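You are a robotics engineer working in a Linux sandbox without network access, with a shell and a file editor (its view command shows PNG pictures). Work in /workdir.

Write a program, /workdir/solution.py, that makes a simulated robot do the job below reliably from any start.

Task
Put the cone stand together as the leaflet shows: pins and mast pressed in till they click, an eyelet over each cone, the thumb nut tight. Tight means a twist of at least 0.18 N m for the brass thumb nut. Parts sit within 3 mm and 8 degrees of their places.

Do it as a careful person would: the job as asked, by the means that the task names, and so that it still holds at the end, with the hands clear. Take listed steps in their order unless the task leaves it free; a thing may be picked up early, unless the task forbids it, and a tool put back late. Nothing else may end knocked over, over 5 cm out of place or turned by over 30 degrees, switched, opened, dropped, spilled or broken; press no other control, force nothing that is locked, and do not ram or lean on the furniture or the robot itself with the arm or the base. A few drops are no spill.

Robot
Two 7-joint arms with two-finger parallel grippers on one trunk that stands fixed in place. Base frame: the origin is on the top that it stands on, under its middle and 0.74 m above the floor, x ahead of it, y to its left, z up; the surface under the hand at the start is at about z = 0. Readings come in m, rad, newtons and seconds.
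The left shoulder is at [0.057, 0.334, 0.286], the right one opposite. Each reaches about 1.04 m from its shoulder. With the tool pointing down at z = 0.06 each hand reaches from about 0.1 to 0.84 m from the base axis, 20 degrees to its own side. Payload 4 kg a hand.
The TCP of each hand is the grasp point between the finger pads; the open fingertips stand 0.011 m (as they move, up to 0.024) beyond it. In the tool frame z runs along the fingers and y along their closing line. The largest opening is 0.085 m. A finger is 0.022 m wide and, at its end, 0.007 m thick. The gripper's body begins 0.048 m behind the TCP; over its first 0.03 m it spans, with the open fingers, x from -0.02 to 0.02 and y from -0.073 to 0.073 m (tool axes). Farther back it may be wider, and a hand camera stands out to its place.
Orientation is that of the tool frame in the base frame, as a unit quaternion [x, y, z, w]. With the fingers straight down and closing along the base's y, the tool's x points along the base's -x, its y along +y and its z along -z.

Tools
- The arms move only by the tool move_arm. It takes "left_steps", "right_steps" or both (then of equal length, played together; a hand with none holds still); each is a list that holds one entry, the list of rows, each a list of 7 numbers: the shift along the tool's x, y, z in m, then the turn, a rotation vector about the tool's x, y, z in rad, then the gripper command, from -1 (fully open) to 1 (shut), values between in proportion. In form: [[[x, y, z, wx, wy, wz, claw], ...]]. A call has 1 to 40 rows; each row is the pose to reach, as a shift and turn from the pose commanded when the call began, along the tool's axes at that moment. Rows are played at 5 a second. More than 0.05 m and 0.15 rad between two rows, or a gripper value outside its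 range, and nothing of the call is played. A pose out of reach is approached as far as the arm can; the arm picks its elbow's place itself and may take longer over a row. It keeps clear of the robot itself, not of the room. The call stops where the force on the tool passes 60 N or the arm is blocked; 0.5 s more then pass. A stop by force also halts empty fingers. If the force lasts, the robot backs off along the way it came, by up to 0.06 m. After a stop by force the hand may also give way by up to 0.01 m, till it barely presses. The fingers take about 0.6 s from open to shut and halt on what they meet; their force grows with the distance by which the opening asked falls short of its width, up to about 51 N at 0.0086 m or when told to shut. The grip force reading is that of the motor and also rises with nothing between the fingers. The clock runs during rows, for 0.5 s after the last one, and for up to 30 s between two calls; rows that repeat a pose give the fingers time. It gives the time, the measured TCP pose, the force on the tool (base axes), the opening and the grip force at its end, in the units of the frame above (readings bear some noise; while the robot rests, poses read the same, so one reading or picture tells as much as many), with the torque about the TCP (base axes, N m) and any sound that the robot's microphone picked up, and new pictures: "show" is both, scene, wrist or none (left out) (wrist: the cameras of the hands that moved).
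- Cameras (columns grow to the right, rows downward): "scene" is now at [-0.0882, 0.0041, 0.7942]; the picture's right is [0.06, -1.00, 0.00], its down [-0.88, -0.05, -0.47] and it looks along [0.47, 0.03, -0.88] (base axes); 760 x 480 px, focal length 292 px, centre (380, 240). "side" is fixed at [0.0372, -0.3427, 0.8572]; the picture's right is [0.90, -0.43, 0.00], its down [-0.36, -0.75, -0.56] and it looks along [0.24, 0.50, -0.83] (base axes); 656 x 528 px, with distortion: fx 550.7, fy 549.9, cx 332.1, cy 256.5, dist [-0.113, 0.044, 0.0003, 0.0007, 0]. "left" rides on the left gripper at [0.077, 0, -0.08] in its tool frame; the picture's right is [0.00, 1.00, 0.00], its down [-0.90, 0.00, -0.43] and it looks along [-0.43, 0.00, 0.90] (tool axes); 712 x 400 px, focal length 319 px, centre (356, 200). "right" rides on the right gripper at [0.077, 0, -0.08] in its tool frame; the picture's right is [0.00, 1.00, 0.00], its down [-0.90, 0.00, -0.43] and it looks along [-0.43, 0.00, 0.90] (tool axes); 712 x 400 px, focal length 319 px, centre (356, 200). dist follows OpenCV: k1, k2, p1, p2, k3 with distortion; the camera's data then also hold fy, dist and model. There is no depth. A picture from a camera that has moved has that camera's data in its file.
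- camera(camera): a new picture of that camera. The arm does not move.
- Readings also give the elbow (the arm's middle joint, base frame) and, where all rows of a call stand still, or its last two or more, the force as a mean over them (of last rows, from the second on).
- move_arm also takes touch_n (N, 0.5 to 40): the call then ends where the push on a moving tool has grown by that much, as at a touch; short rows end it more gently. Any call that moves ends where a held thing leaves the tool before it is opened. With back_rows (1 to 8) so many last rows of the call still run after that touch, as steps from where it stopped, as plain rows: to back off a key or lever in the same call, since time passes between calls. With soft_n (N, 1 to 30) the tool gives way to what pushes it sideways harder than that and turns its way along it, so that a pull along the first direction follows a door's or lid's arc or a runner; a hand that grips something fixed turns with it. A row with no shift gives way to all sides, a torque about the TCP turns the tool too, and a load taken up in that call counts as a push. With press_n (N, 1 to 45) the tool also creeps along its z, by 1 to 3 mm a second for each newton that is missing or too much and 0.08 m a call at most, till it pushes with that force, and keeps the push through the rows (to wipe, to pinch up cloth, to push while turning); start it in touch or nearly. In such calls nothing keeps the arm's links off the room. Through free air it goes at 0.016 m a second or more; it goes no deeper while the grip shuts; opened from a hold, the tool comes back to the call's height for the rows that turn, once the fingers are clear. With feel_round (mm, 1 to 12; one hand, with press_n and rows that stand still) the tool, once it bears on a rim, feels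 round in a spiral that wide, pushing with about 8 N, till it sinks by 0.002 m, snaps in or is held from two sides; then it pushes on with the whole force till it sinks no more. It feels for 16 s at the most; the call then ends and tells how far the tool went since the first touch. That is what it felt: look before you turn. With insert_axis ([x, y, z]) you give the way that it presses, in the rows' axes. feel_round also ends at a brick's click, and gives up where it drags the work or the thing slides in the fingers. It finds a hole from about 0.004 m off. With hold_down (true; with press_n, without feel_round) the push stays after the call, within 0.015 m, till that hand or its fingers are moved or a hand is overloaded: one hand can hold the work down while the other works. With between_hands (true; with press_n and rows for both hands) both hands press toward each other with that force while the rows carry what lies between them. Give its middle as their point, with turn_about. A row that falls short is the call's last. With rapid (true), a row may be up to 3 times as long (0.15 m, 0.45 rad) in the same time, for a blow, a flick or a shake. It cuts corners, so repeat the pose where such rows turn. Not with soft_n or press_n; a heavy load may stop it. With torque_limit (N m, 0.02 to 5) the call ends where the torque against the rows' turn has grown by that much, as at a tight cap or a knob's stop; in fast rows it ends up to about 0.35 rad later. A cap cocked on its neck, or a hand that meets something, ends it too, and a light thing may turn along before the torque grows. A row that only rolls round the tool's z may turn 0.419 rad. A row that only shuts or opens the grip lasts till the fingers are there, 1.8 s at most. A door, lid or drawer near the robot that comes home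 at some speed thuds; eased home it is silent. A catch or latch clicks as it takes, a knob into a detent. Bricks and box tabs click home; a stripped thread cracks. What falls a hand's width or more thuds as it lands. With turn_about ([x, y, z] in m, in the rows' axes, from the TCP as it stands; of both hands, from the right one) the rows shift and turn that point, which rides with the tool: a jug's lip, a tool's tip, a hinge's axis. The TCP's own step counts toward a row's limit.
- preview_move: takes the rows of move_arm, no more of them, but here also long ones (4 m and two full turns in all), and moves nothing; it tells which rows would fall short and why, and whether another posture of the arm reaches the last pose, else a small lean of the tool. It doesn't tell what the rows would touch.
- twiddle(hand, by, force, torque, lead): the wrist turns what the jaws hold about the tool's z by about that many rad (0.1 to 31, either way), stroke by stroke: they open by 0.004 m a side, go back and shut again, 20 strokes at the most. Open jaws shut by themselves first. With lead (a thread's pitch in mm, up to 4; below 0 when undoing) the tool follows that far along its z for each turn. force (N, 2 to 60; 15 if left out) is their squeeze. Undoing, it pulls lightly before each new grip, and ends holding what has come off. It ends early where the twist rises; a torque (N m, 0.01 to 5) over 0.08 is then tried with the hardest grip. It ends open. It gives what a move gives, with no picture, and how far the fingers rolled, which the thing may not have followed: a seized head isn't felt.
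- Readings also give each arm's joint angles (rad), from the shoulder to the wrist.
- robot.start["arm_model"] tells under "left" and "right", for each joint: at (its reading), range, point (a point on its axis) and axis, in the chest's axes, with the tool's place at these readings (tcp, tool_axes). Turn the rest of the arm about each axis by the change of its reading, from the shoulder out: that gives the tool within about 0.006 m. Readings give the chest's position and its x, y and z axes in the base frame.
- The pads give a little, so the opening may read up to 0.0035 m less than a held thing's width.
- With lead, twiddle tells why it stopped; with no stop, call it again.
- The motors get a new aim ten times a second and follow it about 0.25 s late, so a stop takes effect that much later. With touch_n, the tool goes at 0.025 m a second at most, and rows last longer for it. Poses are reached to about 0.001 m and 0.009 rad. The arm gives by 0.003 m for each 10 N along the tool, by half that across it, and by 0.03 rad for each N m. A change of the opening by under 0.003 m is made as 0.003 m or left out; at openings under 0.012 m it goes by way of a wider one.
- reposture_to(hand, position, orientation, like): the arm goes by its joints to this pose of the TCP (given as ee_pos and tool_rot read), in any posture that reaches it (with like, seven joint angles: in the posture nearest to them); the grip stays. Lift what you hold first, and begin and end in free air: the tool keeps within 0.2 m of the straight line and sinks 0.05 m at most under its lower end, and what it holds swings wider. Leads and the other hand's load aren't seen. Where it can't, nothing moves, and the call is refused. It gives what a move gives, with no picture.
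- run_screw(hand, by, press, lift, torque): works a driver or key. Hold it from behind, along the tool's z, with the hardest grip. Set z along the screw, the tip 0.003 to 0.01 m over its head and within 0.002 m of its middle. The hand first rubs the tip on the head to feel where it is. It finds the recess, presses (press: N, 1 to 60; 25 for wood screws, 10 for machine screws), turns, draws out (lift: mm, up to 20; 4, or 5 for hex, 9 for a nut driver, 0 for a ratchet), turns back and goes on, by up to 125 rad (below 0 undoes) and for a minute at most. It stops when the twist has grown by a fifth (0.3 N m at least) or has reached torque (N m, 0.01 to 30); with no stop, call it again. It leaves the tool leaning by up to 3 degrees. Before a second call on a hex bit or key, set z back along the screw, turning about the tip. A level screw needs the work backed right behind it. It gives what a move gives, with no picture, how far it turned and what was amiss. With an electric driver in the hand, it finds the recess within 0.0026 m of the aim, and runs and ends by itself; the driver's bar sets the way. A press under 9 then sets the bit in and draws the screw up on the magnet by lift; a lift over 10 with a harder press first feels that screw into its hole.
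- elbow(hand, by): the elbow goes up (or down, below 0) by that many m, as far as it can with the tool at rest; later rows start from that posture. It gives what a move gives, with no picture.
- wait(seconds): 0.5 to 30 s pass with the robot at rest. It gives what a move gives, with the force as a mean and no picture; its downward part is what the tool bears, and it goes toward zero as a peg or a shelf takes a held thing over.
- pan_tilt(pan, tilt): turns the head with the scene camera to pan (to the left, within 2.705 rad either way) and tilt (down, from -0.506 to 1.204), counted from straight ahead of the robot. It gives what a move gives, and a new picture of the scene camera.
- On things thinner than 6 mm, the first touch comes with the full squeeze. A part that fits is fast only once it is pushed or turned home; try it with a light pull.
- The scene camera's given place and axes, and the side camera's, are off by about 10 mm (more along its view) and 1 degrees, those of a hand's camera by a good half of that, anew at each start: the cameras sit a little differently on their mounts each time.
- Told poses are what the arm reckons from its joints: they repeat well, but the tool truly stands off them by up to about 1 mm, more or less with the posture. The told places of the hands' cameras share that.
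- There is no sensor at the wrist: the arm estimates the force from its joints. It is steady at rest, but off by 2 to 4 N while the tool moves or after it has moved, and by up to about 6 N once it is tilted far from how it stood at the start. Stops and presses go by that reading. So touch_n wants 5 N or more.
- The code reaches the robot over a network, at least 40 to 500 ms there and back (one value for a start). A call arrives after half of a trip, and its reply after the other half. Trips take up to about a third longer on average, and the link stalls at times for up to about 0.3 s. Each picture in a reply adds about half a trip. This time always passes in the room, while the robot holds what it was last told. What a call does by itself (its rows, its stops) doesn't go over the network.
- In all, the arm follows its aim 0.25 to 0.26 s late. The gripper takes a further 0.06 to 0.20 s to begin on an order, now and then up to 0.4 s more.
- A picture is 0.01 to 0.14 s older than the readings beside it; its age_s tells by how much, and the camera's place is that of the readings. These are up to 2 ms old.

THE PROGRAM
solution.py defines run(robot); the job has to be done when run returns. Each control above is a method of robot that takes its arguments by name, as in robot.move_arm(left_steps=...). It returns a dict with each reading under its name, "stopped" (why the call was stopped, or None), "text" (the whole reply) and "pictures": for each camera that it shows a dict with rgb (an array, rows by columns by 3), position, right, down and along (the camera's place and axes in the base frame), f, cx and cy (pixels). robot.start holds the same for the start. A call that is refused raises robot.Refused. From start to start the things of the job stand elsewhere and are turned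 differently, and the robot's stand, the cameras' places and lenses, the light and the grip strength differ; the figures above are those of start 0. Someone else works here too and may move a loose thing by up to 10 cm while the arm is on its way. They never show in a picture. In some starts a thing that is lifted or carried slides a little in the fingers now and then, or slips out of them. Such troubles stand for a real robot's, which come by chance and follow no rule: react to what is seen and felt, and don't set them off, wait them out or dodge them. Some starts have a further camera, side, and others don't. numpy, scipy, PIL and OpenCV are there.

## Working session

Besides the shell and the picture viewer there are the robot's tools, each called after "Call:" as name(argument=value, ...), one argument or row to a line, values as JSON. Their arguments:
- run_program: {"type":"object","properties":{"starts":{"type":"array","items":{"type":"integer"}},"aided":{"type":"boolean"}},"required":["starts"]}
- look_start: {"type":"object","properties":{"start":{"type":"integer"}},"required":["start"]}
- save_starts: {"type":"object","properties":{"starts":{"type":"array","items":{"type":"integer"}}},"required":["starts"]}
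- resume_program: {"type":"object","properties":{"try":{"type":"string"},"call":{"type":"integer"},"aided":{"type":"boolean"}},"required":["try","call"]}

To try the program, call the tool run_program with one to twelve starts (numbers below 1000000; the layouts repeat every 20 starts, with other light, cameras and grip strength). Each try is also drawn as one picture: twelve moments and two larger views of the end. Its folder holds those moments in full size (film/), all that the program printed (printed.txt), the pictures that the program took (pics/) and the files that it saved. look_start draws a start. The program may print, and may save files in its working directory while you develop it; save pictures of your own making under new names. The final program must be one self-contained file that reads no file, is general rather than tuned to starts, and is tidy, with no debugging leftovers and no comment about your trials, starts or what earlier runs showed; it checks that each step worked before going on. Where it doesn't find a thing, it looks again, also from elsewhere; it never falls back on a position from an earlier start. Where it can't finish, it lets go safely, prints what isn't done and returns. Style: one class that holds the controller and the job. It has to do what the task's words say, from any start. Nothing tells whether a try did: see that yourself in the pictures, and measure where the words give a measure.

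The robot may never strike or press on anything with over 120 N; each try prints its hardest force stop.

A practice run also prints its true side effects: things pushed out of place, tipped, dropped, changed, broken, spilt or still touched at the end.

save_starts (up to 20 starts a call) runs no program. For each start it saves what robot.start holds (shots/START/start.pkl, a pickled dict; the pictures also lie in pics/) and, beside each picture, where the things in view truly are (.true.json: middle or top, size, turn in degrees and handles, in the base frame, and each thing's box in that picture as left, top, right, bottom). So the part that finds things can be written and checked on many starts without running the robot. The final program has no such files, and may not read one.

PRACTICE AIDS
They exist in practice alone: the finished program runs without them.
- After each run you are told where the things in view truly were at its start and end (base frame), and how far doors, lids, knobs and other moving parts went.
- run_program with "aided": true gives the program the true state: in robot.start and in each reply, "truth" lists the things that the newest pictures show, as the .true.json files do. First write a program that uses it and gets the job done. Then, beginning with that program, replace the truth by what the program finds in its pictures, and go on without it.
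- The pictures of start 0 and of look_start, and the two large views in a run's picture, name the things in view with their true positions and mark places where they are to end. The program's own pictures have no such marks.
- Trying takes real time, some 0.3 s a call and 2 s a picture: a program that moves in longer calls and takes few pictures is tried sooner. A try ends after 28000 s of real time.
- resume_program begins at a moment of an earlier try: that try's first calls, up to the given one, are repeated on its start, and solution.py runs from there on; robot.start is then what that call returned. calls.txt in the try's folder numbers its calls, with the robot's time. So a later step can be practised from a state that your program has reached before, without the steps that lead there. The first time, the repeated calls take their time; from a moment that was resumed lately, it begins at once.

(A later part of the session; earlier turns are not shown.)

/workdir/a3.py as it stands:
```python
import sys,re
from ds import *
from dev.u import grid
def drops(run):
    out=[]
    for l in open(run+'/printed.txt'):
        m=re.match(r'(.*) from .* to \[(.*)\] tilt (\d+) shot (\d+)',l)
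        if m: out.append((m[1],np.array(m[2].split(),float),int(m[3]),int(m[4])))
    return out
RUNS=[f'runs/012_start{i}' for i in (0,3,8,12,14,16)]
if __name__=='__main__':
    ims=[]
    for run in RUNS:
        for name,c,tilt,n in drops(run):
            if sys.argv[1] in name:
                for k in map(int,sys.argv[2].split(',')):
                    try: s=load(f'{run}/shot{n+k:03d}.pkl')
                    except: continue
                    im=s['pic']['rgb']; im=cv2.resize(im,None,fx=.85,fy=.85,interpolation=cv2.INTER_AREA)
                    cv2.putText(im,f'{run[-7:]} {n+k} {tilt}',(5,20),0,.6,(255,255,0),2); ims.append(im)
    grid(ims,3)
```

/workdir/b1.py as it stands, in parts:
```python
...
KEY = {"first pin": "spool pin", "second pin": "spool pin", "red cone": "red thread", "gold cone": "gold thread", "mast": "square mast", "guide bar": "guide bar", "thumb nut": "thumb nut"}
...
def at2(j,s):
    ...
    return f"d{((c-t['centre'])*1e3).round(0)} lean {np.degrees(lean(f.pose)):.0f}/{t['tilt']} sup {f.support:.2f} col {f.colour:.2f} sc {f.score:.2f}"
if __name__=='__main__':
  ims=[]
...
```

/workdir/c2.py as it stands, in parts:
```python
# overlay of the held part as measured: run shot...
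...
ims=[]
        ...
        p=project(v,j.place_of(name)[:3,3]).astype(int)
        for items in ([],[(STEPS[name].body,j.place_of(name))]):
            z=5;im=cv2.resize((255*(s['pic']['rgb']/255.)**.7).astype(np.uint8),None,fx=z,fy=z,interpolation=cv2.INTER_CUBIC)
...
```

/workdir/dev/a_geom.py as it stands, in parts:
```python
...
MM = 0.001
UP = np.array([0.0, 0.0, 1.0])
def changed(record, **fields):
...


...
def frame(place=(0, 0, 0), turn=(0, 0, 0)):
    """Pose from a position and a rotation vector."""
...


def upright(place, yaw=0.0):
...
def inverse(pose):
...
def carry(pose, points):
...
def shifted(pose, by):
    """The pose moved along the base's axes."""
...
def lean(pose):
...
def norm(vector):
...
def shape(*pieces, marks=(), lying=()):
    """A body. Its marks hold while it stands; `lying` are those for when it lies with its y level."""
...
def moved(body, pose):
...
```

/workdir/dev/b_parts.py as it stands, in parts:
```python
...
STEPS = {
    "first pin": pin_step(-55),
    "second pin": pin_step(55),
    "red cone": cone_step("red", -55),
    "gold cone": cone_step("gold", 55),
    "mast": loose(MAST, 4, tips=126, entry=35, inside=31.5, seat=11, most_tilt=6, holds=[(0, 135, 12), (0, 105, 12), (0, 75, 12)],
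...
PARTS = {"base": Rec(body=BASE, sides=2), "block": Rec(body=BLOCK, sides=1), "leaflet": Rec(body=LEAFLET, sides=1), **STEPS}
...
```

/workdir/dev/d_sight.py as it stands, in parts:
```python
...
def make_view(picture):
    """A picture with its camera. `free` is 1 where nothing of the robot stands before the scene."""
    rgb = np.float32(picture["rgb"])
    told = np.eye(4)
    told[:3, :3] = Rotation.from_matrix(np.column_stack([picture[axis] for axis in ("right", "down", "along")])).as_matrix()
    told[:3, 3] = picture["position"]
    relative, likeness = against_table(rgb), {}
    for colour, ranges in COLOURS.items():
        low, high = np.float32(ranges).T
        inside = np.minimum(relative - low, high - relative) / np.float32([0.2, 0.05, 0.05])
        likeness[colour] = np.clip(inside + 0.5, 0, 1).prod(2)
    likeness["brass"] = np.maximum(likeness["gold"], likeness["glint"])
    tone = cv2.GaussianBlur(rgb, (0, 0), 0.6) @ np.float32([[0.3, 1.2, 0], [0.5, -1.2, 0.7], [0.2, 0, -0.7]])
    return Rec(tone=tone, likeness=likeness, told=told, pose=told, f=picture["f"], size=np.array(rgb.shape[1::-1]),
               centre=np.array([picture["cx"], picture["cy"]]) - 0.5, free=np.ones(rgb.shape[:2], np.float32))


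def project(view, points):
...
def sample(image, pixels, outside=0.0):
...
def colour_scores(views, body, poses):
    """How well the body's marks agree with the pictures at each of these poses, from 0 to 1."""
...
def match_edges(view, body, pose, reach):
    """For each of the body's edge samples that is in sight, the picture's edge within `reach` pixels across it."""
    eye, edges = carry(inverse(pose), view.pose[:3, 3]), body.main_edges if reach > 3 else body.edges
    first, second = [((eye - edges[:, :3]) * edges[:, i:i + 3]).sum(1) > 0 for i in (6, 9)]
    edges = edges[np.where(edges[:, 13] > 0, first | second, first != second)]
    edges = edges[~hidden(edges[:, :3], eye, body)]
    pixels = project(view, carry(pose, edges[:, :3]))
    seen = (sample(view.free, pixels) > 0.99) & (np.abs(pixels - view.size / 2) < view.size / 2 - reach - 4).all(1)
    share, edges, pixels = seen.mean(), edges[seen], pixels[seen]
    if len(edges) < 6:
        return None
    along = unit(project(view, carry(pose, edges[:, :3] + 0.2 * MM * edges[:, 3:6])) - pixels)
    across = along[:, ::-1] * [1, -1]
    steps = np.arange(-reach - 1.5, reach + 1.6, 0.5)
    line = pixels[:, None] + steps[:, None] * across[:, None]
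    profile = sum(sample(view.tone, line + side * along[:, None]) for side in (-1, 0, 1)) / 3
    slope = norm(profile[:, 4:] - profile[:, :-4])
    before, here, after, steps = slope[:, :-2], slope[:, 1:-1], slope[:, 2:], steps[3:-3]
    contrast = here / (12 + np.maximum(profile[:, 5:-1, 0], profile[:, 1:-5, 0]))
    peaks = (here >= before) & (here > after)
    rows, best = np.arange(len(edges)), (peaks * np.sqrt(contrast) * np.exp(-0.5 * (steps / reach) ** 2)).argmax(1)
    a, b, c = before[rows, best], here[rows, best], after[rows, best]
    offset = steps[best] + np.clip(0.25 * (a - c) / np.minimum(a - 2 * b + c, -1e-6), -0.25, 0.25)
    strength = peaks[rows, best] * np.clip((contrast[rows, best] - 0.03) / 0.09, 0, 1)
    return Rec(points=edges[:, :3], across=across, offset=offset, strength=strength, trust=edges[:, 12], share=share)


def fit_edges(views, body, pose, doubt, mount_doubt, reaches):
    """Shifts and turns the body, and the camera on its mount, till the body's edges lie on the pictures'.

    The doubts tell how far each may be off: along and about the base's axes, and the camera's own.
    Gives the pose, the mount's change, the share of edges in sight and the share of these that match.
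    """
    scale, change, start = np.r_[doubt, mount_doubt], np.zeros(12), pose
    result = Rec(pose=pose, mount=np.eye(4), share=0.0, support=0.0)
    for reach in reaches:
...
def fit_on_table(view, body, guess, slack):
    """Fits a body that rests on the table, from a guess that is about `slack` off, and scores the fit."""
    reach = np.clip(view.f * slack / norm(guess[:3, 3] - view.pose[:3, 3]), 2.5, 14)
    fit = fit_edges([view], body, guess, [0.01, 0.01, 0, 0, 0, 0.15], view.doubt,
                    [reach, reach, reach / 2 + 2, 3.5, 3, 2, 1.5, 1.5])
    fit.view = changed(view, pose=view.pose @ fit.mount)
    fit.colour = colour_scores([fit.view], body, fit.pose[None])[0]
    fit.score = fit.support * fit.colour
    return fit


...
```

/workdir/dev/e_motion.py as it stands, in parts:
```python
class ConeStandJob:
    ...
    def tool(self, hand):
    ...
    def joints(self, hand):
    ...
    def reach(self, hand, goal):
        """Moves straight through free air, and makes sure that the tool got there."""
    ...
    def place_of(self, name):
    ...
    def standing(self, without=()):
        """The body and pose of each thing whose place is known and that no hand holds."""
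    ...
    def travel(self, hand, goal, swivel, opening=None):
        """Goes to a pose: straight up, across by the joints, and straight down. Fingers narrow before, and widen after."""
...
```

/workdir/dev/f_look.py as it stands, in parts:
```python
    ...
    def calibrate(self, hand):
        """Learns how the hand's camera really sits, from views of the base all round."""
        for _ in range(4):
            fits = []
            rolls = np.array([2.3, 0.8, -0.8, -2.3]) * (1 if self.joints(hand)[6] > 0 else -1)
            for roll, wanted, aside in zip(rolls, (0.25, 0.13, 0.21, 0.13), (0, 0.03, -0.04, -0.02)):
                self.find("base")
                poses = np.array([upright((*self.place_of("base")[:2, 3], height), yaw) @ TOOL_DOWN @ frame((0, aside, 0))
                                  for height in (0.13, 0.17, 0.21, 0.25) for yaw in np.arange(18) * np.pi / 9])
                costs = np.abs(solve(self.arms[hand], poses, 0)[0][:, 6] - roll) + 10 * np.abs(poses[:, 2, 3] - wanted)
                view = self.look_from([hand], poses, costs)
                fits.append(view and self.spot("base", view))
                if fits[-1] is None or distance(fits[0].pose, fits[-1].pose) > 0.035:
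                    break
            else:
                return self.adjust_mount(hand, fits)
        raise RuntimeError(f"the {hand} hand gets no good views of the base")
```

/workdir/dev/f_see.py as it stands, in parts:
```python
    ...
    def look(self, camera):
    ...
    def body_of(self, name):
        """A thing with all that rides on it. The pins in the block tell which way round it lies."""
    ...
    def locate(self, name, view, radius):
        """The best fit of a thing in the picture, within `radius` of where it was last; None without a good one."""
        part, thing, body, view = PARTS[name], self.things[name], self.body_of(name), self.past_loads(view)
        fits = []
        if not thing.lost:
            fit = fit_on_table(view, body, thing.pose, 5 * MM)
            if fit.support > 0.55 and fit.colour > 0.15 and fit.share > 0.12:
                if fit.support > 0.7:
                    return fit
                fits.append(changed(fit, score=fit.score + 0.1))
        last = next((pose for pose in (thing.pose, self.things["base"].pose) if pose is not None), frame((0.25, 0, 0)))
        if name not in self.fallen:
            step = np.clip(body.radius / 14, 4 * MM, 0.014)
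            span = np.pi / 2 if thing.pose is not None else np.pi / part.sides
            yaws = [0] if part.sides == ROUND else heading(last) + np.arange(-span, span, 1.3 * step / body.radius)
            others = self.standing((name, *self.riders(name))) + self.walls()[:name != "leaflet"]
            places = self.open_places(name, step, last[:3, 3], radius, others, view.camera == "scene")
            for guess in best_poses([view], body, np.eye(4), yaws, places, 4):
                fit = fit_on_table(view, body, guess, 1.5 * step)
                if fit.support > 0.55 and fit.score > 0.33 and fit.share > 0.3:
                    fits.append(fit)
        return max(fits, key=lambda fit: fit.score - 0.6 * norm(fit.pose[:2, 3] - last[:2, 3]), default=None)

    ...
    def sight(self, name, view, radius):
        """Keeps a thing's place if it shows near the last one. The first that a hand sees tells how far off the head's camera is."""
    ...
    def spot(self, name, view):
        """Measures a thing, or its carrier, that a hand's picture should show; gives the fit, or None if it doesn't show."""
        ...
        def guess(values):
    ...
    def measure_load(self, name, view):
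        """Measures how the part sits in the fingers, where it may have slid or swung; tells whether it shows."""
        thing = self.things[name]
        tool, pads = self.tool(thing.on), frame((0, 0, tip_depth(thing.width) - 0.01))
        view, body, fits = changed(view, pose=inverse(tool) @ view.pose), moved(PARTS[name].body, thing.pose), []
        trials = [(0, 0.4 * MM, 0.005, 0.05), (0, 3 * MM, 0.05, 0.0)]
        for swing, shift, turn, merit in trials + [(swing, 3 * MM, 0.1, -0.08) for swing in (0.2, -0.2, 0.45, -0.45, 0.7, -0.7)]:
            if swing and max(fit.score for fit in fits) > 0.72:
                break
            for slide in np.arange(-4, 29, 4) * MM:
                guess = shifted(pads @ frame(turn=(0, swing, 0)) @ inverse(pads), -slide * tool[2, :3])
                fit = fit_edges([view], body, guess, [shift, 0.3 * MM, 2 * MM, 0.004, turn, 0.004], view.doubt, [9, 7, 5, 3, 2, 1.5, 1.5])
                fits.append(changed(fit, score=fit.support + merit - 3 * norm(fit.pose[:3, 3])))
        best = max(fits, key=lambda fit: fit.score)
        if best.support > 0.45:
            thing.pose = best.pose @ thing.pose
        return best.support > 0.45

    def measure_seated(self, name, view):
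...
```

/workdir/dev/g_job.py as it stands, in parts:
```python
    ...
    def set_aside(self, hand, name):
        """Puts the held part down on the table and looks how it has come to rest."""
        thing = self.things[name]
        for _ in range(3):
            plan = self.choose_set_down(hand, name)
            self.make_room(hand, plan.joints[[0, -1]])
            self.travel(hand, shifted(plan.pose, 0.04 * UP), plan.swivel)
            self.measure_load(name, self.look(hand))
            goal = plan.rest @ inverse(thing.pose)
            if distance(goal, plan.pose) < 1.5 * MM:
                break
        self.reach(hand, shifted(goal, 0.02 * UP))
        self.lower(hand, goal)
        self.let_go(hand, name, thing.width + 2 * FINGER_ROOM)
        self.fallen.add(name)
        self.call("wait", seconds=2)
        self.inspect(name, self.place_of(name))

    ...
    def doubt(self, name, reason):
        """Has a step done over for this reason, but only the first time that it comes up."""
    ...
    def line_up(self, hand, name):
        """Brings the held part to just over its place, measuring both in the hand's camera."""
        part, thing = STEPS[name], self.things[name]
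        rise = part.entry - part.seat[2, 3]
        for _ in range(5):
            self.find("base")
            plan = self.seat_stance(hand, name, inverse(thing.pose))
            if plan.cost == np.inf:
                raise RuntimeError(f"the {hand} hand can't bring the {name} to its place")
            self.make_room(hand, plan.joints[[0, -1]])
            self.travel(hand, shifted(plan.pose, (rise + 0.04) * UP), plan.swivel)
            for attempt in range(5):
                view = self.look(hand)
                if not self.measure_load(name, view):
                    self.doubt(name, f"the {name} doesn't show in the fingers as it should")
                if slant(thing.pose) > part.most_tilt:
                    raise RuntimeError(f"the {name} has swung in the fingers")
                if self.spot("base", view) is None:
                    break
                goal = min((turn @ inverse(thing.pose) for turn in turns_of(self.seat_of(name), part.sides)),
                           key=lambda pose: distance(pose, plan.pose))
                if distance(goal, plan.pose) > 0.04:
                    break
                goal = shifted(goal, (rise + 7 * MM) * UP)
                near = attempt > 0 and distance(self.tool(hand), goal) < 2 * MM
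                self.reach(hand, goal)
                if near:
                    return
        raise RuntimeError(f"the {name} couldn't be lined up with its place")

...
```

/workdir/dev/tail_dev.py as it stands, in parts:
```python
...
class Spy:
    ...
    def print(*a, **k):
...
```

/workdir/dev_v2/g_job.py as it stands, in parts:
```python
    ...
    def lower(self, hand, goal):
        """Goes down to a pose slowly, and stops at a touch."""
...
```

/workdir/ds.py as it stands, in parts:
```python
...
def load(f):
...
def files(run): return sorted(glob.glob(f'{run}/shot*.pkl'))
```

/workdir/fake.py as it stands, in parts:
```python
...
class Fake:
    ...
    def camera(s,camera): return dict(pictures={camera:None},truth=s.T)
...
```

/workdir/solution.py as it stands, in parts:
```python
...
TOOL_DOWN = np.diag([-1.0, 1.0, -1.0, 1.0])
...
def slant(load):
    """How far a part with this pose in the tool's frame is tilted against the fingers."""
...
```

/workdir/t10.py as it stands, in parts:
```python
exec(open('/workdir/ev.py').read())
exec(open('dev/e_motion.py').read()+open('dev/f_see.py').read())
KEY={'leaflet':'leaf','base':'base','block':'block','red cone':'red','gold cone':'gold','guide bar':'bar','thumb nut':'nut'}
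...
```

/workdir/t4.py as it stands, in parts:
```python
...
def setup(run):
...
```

View /workdir/v/a.png

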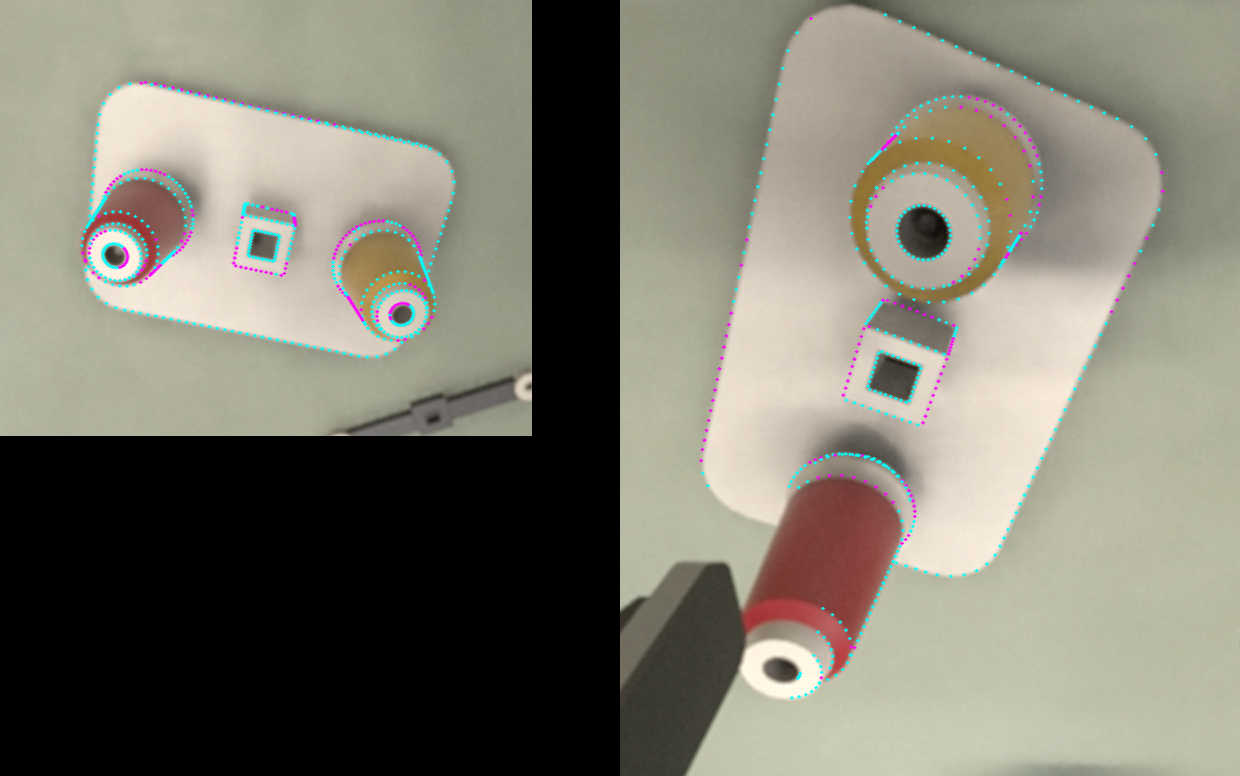

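```bash
cd /workdir && python3 - <<'E'
def sub(f,a,b,n=1):
    s=open(f).read(); assert s.count(a)>=1,(f,a); open(f,'w').write(s.replace(a,b,n))
sub('dev/d_sight.py','''    reach = np.clip(view.f * slack / norm(guess[:3, 3] - view.pose[:3, 3]), 2.5, 14)
    fit = fit_edges([view], body, guess, [0.01, 0.01, 0, 0, 0, 0.15], view.doubt,
                    [reach, reach, reach / 2 + 2, 3.5, 3, 2, 1.5, 1.5])
    fit.view = changed(view, pose=view.pose @ fit.mount)
    fit.colour = colour_scores([fit.view], body, fit.pose[None])[0]
    fit.score = fit.support * fit.colour
    return fit
''','''    reach, fits = np.clip(view.f * slack / norm(guess[:3, 3] - view.pose[:3, 3]), 2.5, 14), []
    for x, y in ((0, 0), (1, 1), (-1, -1), (1, -1), (-1, 1)):
        fit = fit_edges([view], body, shifted(guess, (x * slack, y * slack, 0)), [0.01, 0.01, 0, 0, 0, 0.15], view.doubt,
                        [reach, reach, reach / 2 + 2, 3.5, 3, 2, 1.5, 1.5])
        fit.view = changed(view, pose=view.pose @ fit.mount)
        fit.colour = colour_scores([fit.view], body, fit.pose[None])[0]
        fits.append(changed(fit, score=fit.support * fit.colour))
        if fit.support > 0.6 or fits[0].colour < 0.2:
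            break
    return max(fits, key=lambda fit: fit.support * fit.colour ** 0.3)
''')
sub('dev/d_sight.py','''    """A picture with its camera. `free` is 1 where nothing of the robot stands before the scene."""''',
'''    """A picture with its camera. `free` is 1 where nothing of the robot stands before the scene, `weight` where edges count fully."""''')
sub('dev/d_sight.py','''    return Rec(tone=tone, likeness=likeness, told=told, pose=told, f=picture["f"], size=np.array(rgb.shape[1::-1]),
               centre=np.array([picture["cx"], picture["cy"]]) - 0.5, free=np.ones(rgb.shape[:2], np.float32))''',
'''    ones = np.ones(rgb.shape[:2], np.float32)
    return Rec(tone=tone, likeness=likeness, told=told, pose=told, f=picture["f"], size=np.array(rgb.shape[1::-1]),
               centre=np.array([picture["cx"], picture["cy"]]) - 0.5, free=ones, weight=ones)''')
sub('dev/d_sight.py','''    contrast = here / (12 + np.maximum(profile[:, 5:-1, 0], profile[:, 1:-5, 0]))''',
'''    contrast = sample(view.weight, line[:, 3:-3]) * here / (12 + np.maximum(profile[:, 5:-1, 0], profile[:, 1:-5, 0]))''')
sub('dev/d_sight.py','''def fit_edges(''','''def played_down(view, bodies):
    """The view, in which the edges of these bodies count for little."""
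    weight = view.weight.copy()
    for body, pose in bodies:
        match = match_edges(view, body, pose, 1.5)
        if match is not None:
            pixels = project(view, carry(pose, match.points)) + (match.offset * match.strength)[:, None] * match.across
            strokes = pixels[:, None] + match.across[:, None, ::-1] * [(-2, 2), (2, -2)]
            cv2.polylines(weight, np.int32(np.round(4 * strokes)), False, 0.04, 2, shift=2)
    return changed(view, weight=weight)


def fit_edges(''')
sub('dev/f_see.py','''            fit = fit_on_table(view, body, thing.pose, 5 * MM)''','''            fit = fit_on_table(view, body, thing.pose, (5 if view.camera in self.mounts else 9) * MM)''')
sub('dev/f_see.py','''        view, body, fits = changed(view, pose=inverse(tool) @ view.pose), moved(PARTS[name].body, thing.pose), []''',
'''        view = changed(played_down(view, self.standing()), pose=inverse(tool) @ view.pose)
        body, fits = moved(PARTS[name].body, thing.pose), []''')
sub('dev/f_see.py','''        if best.support > 0.45:
            thing.pose = best.pose @ thing.pose
        return best.support > 0.45''','''        if best.support > 0.45:
            thing.pose = best.pose @ thing.pose
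        self.last = best
        return best.support > 0.45''')
E
cat > b4.py <<'E'
exec(open('b1.py').read().split("if __name__")[0])
import glob,collections
R=collections.defaultdict(list)
if 'plain' in sys.argv: played_down=lambda v,b:v
for run in sorted(glob.glob('runs/01[13]_*')):
    j=setup(run);prev=None
    for f in files(run):
        s=pickle.load(open(f,'rb'))
        if not s['tag'].endswith('line_up/look'): prev=None;continue
        name=[k for k,t in s['things'].items() if t['on']==s['camera']][0]
        if not any(a in name for a in sys.argv[1].split(',')): continue
        s=load(f);v=at2(j,s);j.things[name].width=STEPS[name].width
        if prev is not None: j.things[name].pose=prev
        j.sight('base',v,.1)
        j.measure_load(name,v);b=j.last;prev=j.things[name].pose
        t=min([t for t in s['truth'] if KEY[name] in t['name']],key=lambda t:norm(j.place_of(name)[:3,3]-t['centre']))
        e=(carry(j.place_of(name),STEPS[name].body.middle)-t['centre'])*1e3@j.tool(s['camera'])[:3,:3]
        R[name.split()[-1]].append((b.support,*e,np.degrees(lean(j.place_of(name))),t['tilt'],b.pose[2,3]*1e3,f[5:].replace('start','').replace('.pkl','')))
for k,v in R.items():
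    v.sort();a=np.array([x[:7] for x in v]);print(k,len(v),'sup',np.percentile(a[:,0],[0,10,50]),'ex rms/max',np.sqrt((a[:,1]**2).mean()).round(2),np.abs(a[:,1]).max().round(1),'ez',np.sqrt((a[:,3]**2).mean()).round(2),np.abs(a[:,3]).max().round(1))
    for x in [x for x in v if abs(x[1])>1.5 or abs(x[3])>2 or x[0]<.5][:12]: print('   ',np.round(x[:7],2),x[7])
E
python3 b4.py mast,pin,cone,bar,nut plain > /tmp/p.txt & python3 b4.py mast,pin,cone,bar,nut; wait; echo PLAIN; cat /tmp/p.txt
```

```text
pin 76 sup [0.4  0.64 0.72] ex rms/max 1.08 4.3 ez 1.36 9.2
    [ 0.4   0.49  1.24 -2.24  0.08  0.    0.47] 011_13/shot008
    [ 0.57 -4.3   0.54  9.19 37.59 39.   19.35] 011_7/shot013
    [ 0.65 -1.66 -0.37  0.7   0.16  0.    0.1 ] 011_14/shot013
    [ 0.65 -1.74  0.59  1.24  0.02  0.    0.33] 011_6/shot013
    [ 0.68 -1.97  0.59  1.59  0.16  0.    0.12] 011_15/shot013
    [ 0.69  1.64  0.29 -1.6   0.24  0.   -1.33] 013_13/shot018
    [ 0.74  1.72 -0.72 -1.66  0.32  0.   -1.06] 013_5/shot024
    [ 0.74 -2.    0.25  0.98  0.22  0.    1.14] 011_19/shot012
    [ 0.74 -1.8  -0.85 -0.06  0.23  0.    0.64] 011_5/shot021
    [ 0.75 -2.12  0.17  1.38  0.26  0.    0.04] 011_19/shot013
    [ 0.82  1.97 -0.03 -1.44  0.09  0.   -1.84] 013_3/shot007
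    [ 0.83 -1.58  0.25  0.29  0.16  0.   -0.32] 011_7/shot012
cone 77 sup [0.66 0.72 0.81] ex rms/max 0.7 2.2 ez 0.37 1.0
    [ 0.68 -1.61 -1.35 -0.27  0.2   0.   -0.5 ] 013_11/shot025
    [ 0.71 -1.52 -1.59  0.66  0.04  0.    0.16] 013_11/shot024
    [ 0.8  -2.23  0.67  0.98  0.18  0.    0.77] 011_14/shot017
    [ 0.8   1.7   1.56 -0.51  0.41  1.   -0.6 ] 013_11/shot029
    [ 0.81 -1.76  0.16  0.8   0.15  0.   -0.28] 011_14/shot018
mast 45 sup [0.46 0.55 0.64] ex rms/max 1.76 5.4 ez 1.16 2.9
    [0.46 2.72 0.4  0.99 2.27 0.   2.03] 013_13/shot055
    [ 0.46  0.14 -0.7   0.31  0.12  0.    0.8 ] 011_19/shot027
    [ 0.52  5.29 -0.54  1.54  1.74  3.    0.01] 013_5/shot047
    [ 0.53  0.59 -0.15 -2.76  0.43  0.   -2.04] 013_17/shot034
    [ 0.54  2.12 -0.25 -0.85  1.63  0.   -0.53] 013_17/shot033
    [ 0.59  0.11 -1.33 -2.32  0.12  0.   -2.32] 013_19/shot046
    [ 0.59  2.66 -1.21  1.18  2.04  0.    0.82] 013_5/shot039
    [ 0.59  0.98  0.04 -2.88  0.16  0.    0.44] 013_19/shot048
    [ 0.6   3.53 -0.3  -0.34  2.23  0.   -0.19] 011_6/shot031
    [0.6  2.44 1.29 0.93 1.75 0.   0.66] 011_13/shot030
    [ 0.6   5.43 -0.4   1.73  1.78  3.   -0.23] 013_5/shot046
    [ 0.63  0.33 -0.17 -2.73  0.56  1.   -0.1 ] 013_19/shot047
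bar 36 sup [0.63 0.67 0.74] ex rms/max 0.67 1.6 ez 0.71 1.8
    [ 0.71 -1.59  0.49  0.44  0.12  0.   -1.37] 011_13/shot035
nut 34 sup [0.67 0.72 0.79] ex rms/max 0.61 1.2 ez 0.73 1.6
PLAIN
pin 76 sup [0.53 0.72 0.81] ex rms/max 1.05 4.3 ez 1.29 9.1
    [ 0.58 -4.26  0.56  9.11 37.64 39.   19.28] 011_7/shot013
    [ 0.71  1.64  0.29 -1.49  0.23  0.   -1.22] 013_13/shot018
    [ 0.72 -1.66 -0.37  0.73  0.16  0.    0.13] 011_14/shot013
    [ 0.74 -2.    0.25  0.98  0.22  0.    1.14] 011_19/shot012
    [ 0.76 -1.73  0.59  1.22  0.06  0.    0.4 ] 011_6/shot013
    [ 0.76 -1.99  0.59  1.58  0.18  0.    0.06] 011_15/shot013
    [ 0.79 -2.12  0.16  1.38  0.24  0.    0.04] 011_19/shot013
    [ 0.79  1.72 -0.72 -1.66  0.32  0.   -1.05] 013_5/shot024
    [ 0.81 -1.79 -0.84 -0.04  0.23  0.    0.66] 011_5/shot021
    [ 0.83 -1.58  0.25  0.29  0.16  0.   -0.32] 011_7/shot012
    [ 0.84 -1.7  -0.43  0.72  0.18  0.    0.11] 011_14/shot012
cone 77 sup [0.7  0.8  0.85] ex rms/max 0.7 2.2 ez 0.38 1.0
    [ 0.7  -1.71 -1.35 -0.16  0.25  0.   -0.38] 013_11/shot025
    [ 0.71 -1.52 -1.59  0.66  0.04  0.    0.16] 013_11/shot024
    [ 0.81 -2.23  0.67  0.97  0.18  0.    0.76] 011_14/shot017
    [ 0.85 -1.74  0.15  0.79  0.18  0.   -0.28] 011_14/shot018
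    [ 0.92  1.68  1.56 -0.46  0.44  1.   -0.56] 013_11/shot029
mast 45 sup [0.67 0.72 0.79] ex rms/max 1.25 3.8 ez 1.11 3.3
    [ 0.75 -2.29 -1.05  3.3   1.3   0.    3.21] 011_14/shot027
    [ 0.76  2.61 -0.52  1.89  0.1   3.   -0.1 ] 013_5/shot046
    [ 0.77 -1.2  -0.91  2.73  0.78  1.   -0.08] 011_14/shot028
    [ 0.77  1.82 -1.23 -1.17  0.81  0.   -0.26] 013_5/shot040
    [ 0.78  3.77 -0.94  1.41  0.76  3.   -0.28] 013_5/shot047
    [ 0.78  1.68 -0.73 -0.85  0.11  1.   -0.62] 013_0/shot040
    [ 0.8   3.09 -1.25 -0.8   0.84  1.    0.16] 013_0/shot041
    [ 0.83  0.41 -0.15 -2.6   0.46  1.   -2.32] 013_19/shot047
    [ 0.84  0.94  0.06 -2.81  0.16  0.    0.39] 013_19/shot048
    [ 0.84  1.8   0.05 -0.18  0.33  0.   -0.18] 011_3/shot038
    [ 0.88  1.54 -0.81 -0.96  0.88  0.   -0.63] 013_0/shot034
    [ 0.93  1.8  -0.43 -0.7   0.21  0.    0.5 ] 013_0/shot053
bar 36 sup [0.77 0.78 0.85] ex rms/max 0.67 1.6 ez 0.68 1.5
    [ 0.77 -1.58  0.5   0.26  0.11  0.   -1.54] 011_13/shot035
nut 34 sup [0.85 0.87 0.91] ex rms/max 0.61 1.2 ez 0.75 1.6
```

```bash
cd /workdir && sed -i 's/j.measure_load(name,v)/j.things[name].width=STEPS[name].width;j.sight("base",v,.1);j.measure_load(name,v);w=played_down(v,j.standing()).weight/; s|for items in (\[\],\[(STEPS\[name\].body,j.place_of(name))\]):|for items in ([(STEPS[name].body,j.place_of(name))],):|; s|(s\[.pic.\]\[.rgb.\]/255.)\*\*.7)|(s["pic"]["rgb"]/255.)**.7*np.dstack([0*w+1,.93+.07*w,0*w+1]))|' c2.py && python3 c2.py 013_start13:55,56 013_start17:33,34 013_start5:39,40 011_start6:31,32
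```

```text
(no output)
```

View /workdir/v/a.png

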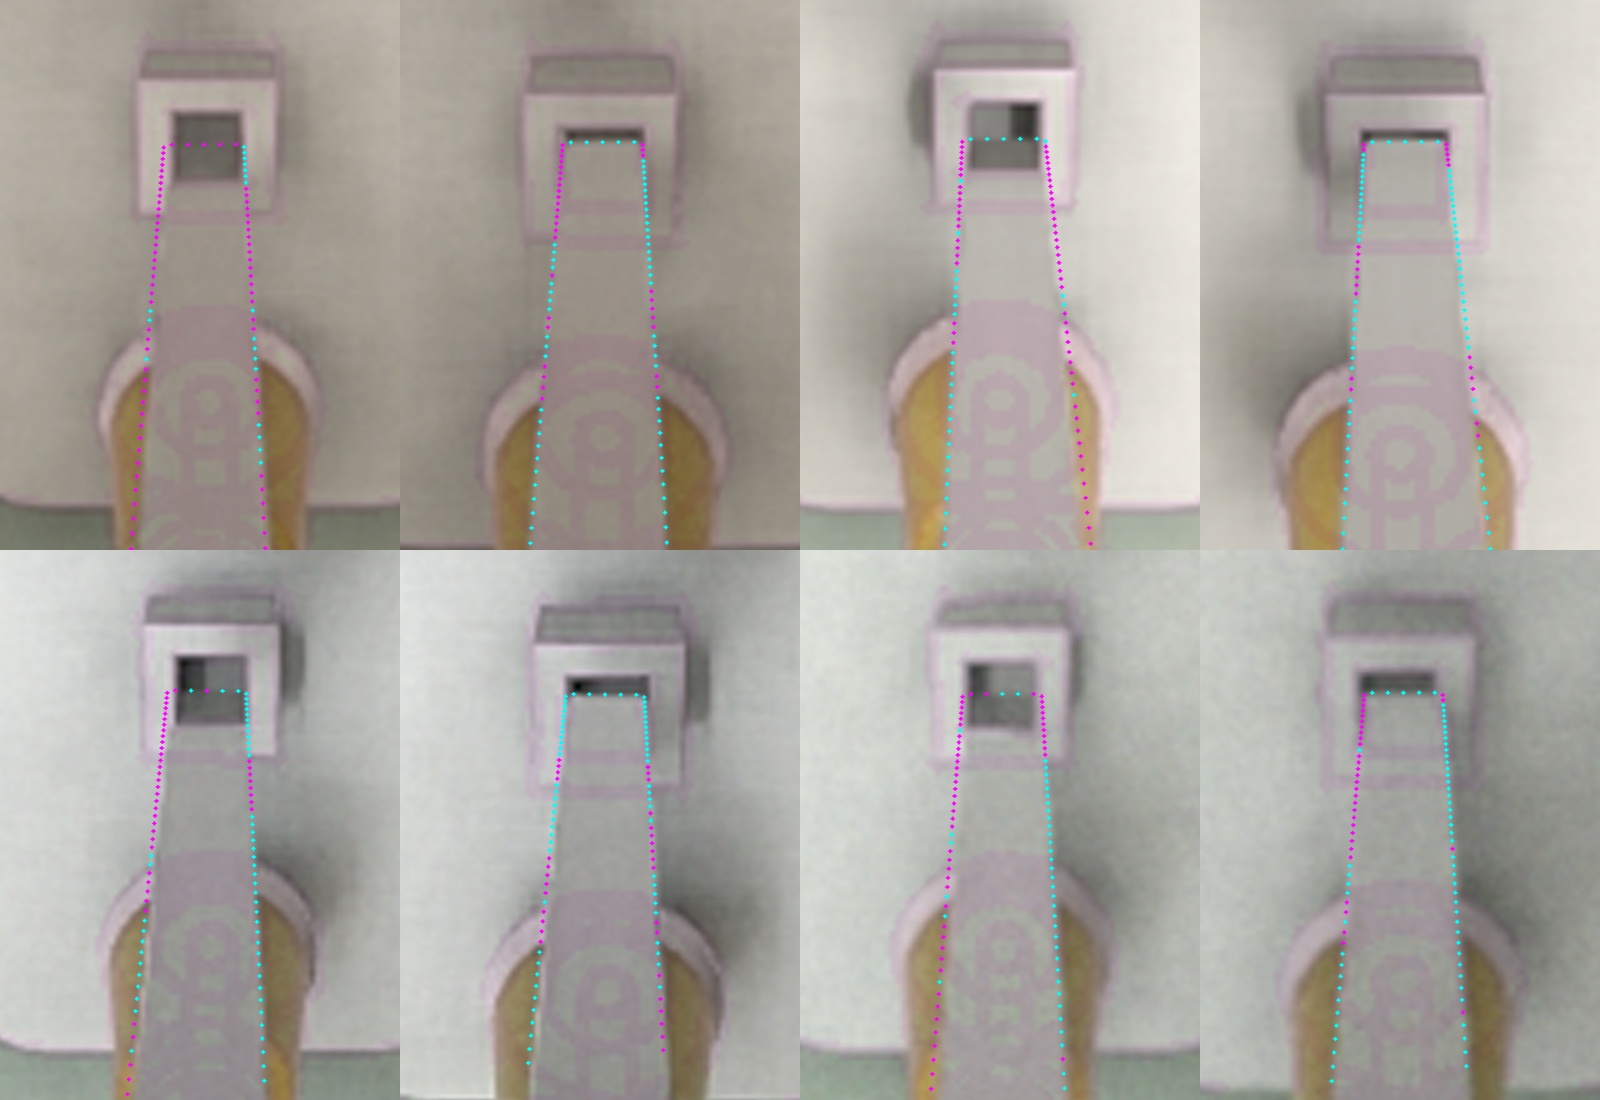

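```bash
cd /workdir && python3 - <<'E'
def sub(f,a,b,n=1):
    s=open(f).read(); assert s.count(a)>=1,(f,a); open(f,'w').write(s.replace(a,b,n))
s=open('dev/d_sight.py').read()
a=s.index('def played_down');b=s.index('def fit_edges')
s=s[:a]+'''def played_down(view, body, pose):
    """The view, in which the body's main edges count for little."""
    weight, match = view.weight.copy(), match_edges(view, changed(body, edges=body.main_edges), pose, 1.5)
    if match is not None:
        pixels = project(view, carry(pose, match.points)) + (match.offset * match.strength)[:, None] * match.across
        strokes = pixels[:, None] + match.across[:, None, ::-1] * [(-2, 2), (2, -2)]
        cv2.polylines(weight, np.int32(np.round(4 * strokes)), False, 0.04, 2, shift=2)
    return changed(view, weight=weight)


'''+s[b:]
open('dev/d_sight.py','w').write(s)
sub('dev/f_see.py','played_down(view, self.standing())','played_down(view, self.body_of("base"), self.place_of("base"))')
sub('dev/f_see.py','''        trials = [(0, 0.4 * MM, 0.005, 0.05), (0, 3 * MM, 0.05, 0.0)]
        for swing, shift, turn, merit in trials + [(swing, 3 * MM, 0.1, -0.08) for swing in (0.2, -0.2, 0.45, -0.45, 0.7, -0.7)]:
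            if swing and max(fit.score for fit in fits) > 0.72:
                break
''','''        trials = [(0, 0.4 * MM, 0.005, 0.05), (0, 3 * MM, 0.05, 0.0), (0.05, 3 * MM, 0.05, -0.03), (-0.05, 3 * MM, 0.05, -0.03)]
        for swing, shift, turn, merit in trials + [(swing, 3 * MM, 0.1, -0.08) for swing in (0.2, -0.2, 0.45, -0.45, 0.7, -0.7)]:
            if swing and max(fit.score for fit in fits) > 0.72:
                break
''')
sub('dev/g_job.py','''            self.travel(hand, shifted(plan.pose, (rise + 0.04) * UP), plan.swivel)
            for attempt in range(5):
                view = self.look(hand)
                if not self.measure_load(name, view):
                    self.doubt(name, f"the {name} doesn't show in the fingers as it should")
                if slant(thing.pose) > part.most_tilt:
                    raise RuntimeError(f"the {name} has swung in the fingers")
                if self.spot("base", view) is None:
                    break
''','''            self.travel(hand, shifted(plan.pose, (rise + 0.04) * UP), plan.swivel)
            self.lower(hand, shifted(plan.pose, (rise + 0.02) * UP))
            for attempt in range(5):
                view = self.look(hand)
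                if self.spot("base", view) is None:
                    break
                if not self.measure_load(name, view):
                    self.doubt(name, f"the {name} doesn't show in the fingers as it should")
                if slant(thing.pose) > part.most_tilt:
                    raise RuntimeError(f"the {name} has swung in the fingers")
''')
sub('dev/g_job.py','''                self.reach(hand, goal)
                if near:''','''                self.lower(hand, goal)
                if near:''')
sub('dev/f_look.py','''        for _ in range(4):
            fits = []
            rolls = np.array([2.3, 0.8, -0.8, -2.3]) * (1 if self.joints(hand)[6] > 0 else -1)''','''        for more in (0, 0.04, 0.08, 0.02):
            fits = []
            rolls = np.array([2.3, 0.8, -0.8, -2.3]) * (1 if self.joints(hand)[6] > 0 else -1)''')
sub('dev/f_look.py','''poses = np.array([upright((*self.place_of("base")[:2, 3], height), yaw) @ TOOL_DOWN @ frame((0, aside, 0))''','''poses = np.array([upright((*self.place_of("base")[:2, 3], height), yaw) @ TOOL_DOWN @ frame((more / 2, aside, 0))''')
sub('dev/f_look.py','np.abs(poses[:, 2, 3] - wanted)','np.abs(poses[:, 2, 3] - wanted - more)')
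E
sed -i 's/played_down=lambda v,b:v/played_down=lambda v,b,p:v/' b4.py; python3 b4.py mast,pin | cut -c1-100; ./lg.sh runs/013_start7 | awk '$1+0>=76 && $1+0<=112 || /^##|^!!/ && p {print; p=1} $1+0>112{p=0}' | grep -v "reach [lr]" | cut -c1-170
```

```text
pin 76 sup [0.45 0.64 0.74] ex rms/max 1.07 4.3 ez 1.33 9.2
    [ 0.45  0.03  1.56 -0.73  0.21  0.    0.23] 011_13/shot008
    [ 0.57 -4.3   0.54  9.19 37.59 39.   19.35] 011_7/shot013
    [ 0.65 -1.72  0.59  1.2   0.04  0.    0.38] 011_6/shot013
    [ 0.68 -1.99  0.59  1.61  0.16  0.    0.09] 011_15/shot013
    [ 0.68 -1.67 -0.37  0.71  0.16  0.    0.11] 011_14/shot013
    [ 0.69  1.64  0.29 -1.6   0.24  0.   -1.33] 013_13/shot018
    [ 0.74  1.72 -0.72 -1.66  0.32  0.   -1.06] 013_5/shot024
    [ 0.74 -2.    0.25  0.98  0.22  0.    1.14] 011_19/shot012
    [ 0.74 -1.8  -0.85 -0.06  0.23  0.    0.64] 011_5/shot021
    [ 0.75 -2.12  0.17  1.38  0.26  0.    0.04] 011_19/shot013
    [ 0.82  1.97 -0.03 -1.44  0.09  0.   -1.84] 013_3/shot007
    [ 0.83 -1.58  0.25  0.29  0.16  0.   -0.32] 011_7/shot012
mast 45 sup [0.59 0.62 0.71] ex rms/max 1.33 3.4 ez 1.15 4.5
    [0.6  2.44 1.29 0.93 1.75 0.   0.66] 011_13/shot030
    [ 0.62  2.37 -0.51  1.92  0.26  3.   -0.08] 013_5/shot046
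    [ 0.64 -1.41 -0.16  4.53  2.96  0.    4.89] 013_17/shot033
    [ 0.68 -2.5  -0.92  2.4   0.45  1.    1.59] 011_14/shot028
    [ 0.69  3.44 -0.3  -0.23  2.27  0.   -0.07] 011_6/shot031
    [ 0.69  1.67 -0.76  1.67  0.79  3.   -0.05] 013_5/shot047
    [ 0.7  -2.19 -0.06  2.14  0.95  0.   -2.4 ] 013_17/shot034
    [ 0.71  2.43 -1.53  0.99  1.74  0.    2.12] 011_5/shot035
    [0.73 2.08 0.17 0.7  2.07 0.   0.53] 011_7/shot031
    [ 0.74  2.64 -0.19  0.28  1.88  0.    0.41] 013_7/shot049
    [ 0.79  1.63 -1.23 -2.15  0.66  0.   -1.43] 013_5/shot040
77 t 190 line_up/travel/take_posture reposture_to l  [0.3257,0.0365,0.2937] w 0.0079 F [0.3,-0.6,0.2] dq 0.05 q [0.8,0.2,-0.1,1.6,0.0,1.3,-1.7] 
!! Second pin: the second pin slipped out of the fingers.
79 t 194 recover/rise l  [0.3254,0.0368,0.1774] w 0.0 F [0.1,-1.7,0.0]  
80 t 198 recover wait l  [0.3253,0.0368,0.1772] w 0.0 F [0.1,-1.8,0.1]  
81 shot 19 left find/seen_in_place/look
## measure_seated second pin sup 0.00 dz 12.0 at [326,36,60] lean 0/0 err [81.3,-74.7,11.5]
82 t 200 find/seen_in_place/views_round/travel/take_posture reposture_to l  [0.3506,0.0797,0.1638] w 0.0 F [0.4,-0.7,0.0] dq 0.01 q [0.7,0.4,0.0,1.9,-0.0,0.9,-1.7] 
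84 t 203 find/seen_in_place/views_round/travel/set_fingers l  [0.3512,0.0794,0.134] w 0.0852 F [0.7,-0.8,0.5]  
85 shot 20 left find/seen_in_place/views_round/look
## measure_seated second pin sup 0.00 dz 0.9 at [327,37,48] lean 0/0 err [81.5,-74.5,0.4]
86 t 207 cpu 1.3 seen_in_place/views_round/make_room/travel/take_posture reposture_to r  [0.3257,-0.1572,0.5112] w 0.0852 F [0.0,0.0,-1.4] dq 0.14 q [0.5,0.0,-0.0,1.2,-0.
87 t 210 seen_in_place/views_round/make_room/travel/take_posture reposture_to r  [0.2801,-0.2905,0.4497] w 0.0852 F [1.6,1.0,-0.5] dq 0.02 q [-0.4,-0.2,-0.4,1.6,-0.1,1.8,
89 t 218 find/seen_in_place/views_round/travel/take_posture reposture_to l  [0.3511,-0.0069,0.1341] w 0.0852 F [0.7,-1.1,0.2] dq 0.02 q [0.8,0.5,-0.0,1.8,0.0,0.9,0.2] 
90 shot 21 left find/seen_in_place/views_round/look
## measure_seated second pin sup 0.00 dz -0.3 at [327,38,47] lean 0/0 err [82.1,-73.2,-0.8]
91 t 221 find/lookouts/views_round/travel/take_posture reposture_to l  [0.3503,-0.007,0.2809] w 0.0852 F [0.0,-1.1,-0.2] dq 0.04 q [0.8,0.4,-0.0,1.5,0.0,1.3,0.2] 
92 shot 22 left find/lookouts/views_round/look
## locate_fallen second pin views 1 score 0.77 at [413,115,13] lean 106/105 err [0.9,-0.0,-0.4]
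93 t 224 cpu 1.1 search/inspect/views_round/travel/take_posture reposture_to l  [0.4379,0.072,0.1796] w 0.0852 F [0.5,-0.6,0.5] dq 0.01 q [0.6,0.5,-0.0,1.7,0.0,1.0,0.4] 
94 shot 23 left find/search/inspect/views_round/look
95 t 232 search/inspect/views_round/travel/take_posture reposture_to l  [0.4377,0.1582,0.1302] w 0.0852 F [0.1,-0.7,0.4] dq 0.04 q [0.5,0.5,0.0,1.9,-0.0,0.8,-1.4] 
96 shot 24 left find/search/inspect/views_round/look
98 t 245 search/inspect/views_round/travel/take_posture reposture_to l  [0.3626,0.1149,0.1599] w 0.0852 F [-0.2,-0.9,0.9] dq 0.03 q [0.3,0.4,-0.4,2.0,0.2,0.8,2.3] 
100 shot 25 left find/search/inspect/views_round/look
## locate_fallen second pin views 3 score 0.76 at [412,115,13] lean 106/105 err [0.3,-0.2,-0.4]
## fitting_grasp ('second pin',) none
## turning_grasp ('second pin',) left cost 15.9 tool lean 54 cam 0.8 slant 51 tcp [-17.0,0.0,45.0]
101 t 251 cpu 2.9 take/pick/close_in/travel/set_fingers l  [0.363,0.1148,0.13] w 0.0216 F [0.4,-0.1,1.9]  
102 t 254 take/pick/close_in/travel/take_posture reposture_to l  [0.4211,0.1254,0.1763] w 0.0216 F [-1.1,-1.2,-0.9] dq 0.05 q [-0.3,0.9,-0.4,1.6,-0.5,1.4,2.3] 
104 shot 26 left take/pick/close_in/look
106 shot 27 left take/pick/close_in/look
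108 t 262 take/pick/lower l {'touch_n': 10} [0.4202,0.1246,0.026] w 0.0216 F [-1.5,-0.2,0.7]  
109 t 264 take/pick/set_fingers l  [0.4202,0.1245,0.0262] w 0.0079 F [-1.1,-0.4,1.1]  
110 t 266 take/lift_out/rise l  [0.4199,0.1248,0.0814] w 0.0079 F [-1.4,-1.8,-0.1]  
## choose_set_down ('left','second pin') left cost 2.3 tool lean 17 cam -0.3 rest 34
112 t 275 take/set_aside/travel/take_posture reposture_to l  [0.2741,0.4959,0.2782] w 0.0079 F [-0.1,-0.8,0.9] dq 0.12 q [-0.5,0.1,-0.1,1.9,0.2,1.3,0.8] 
```

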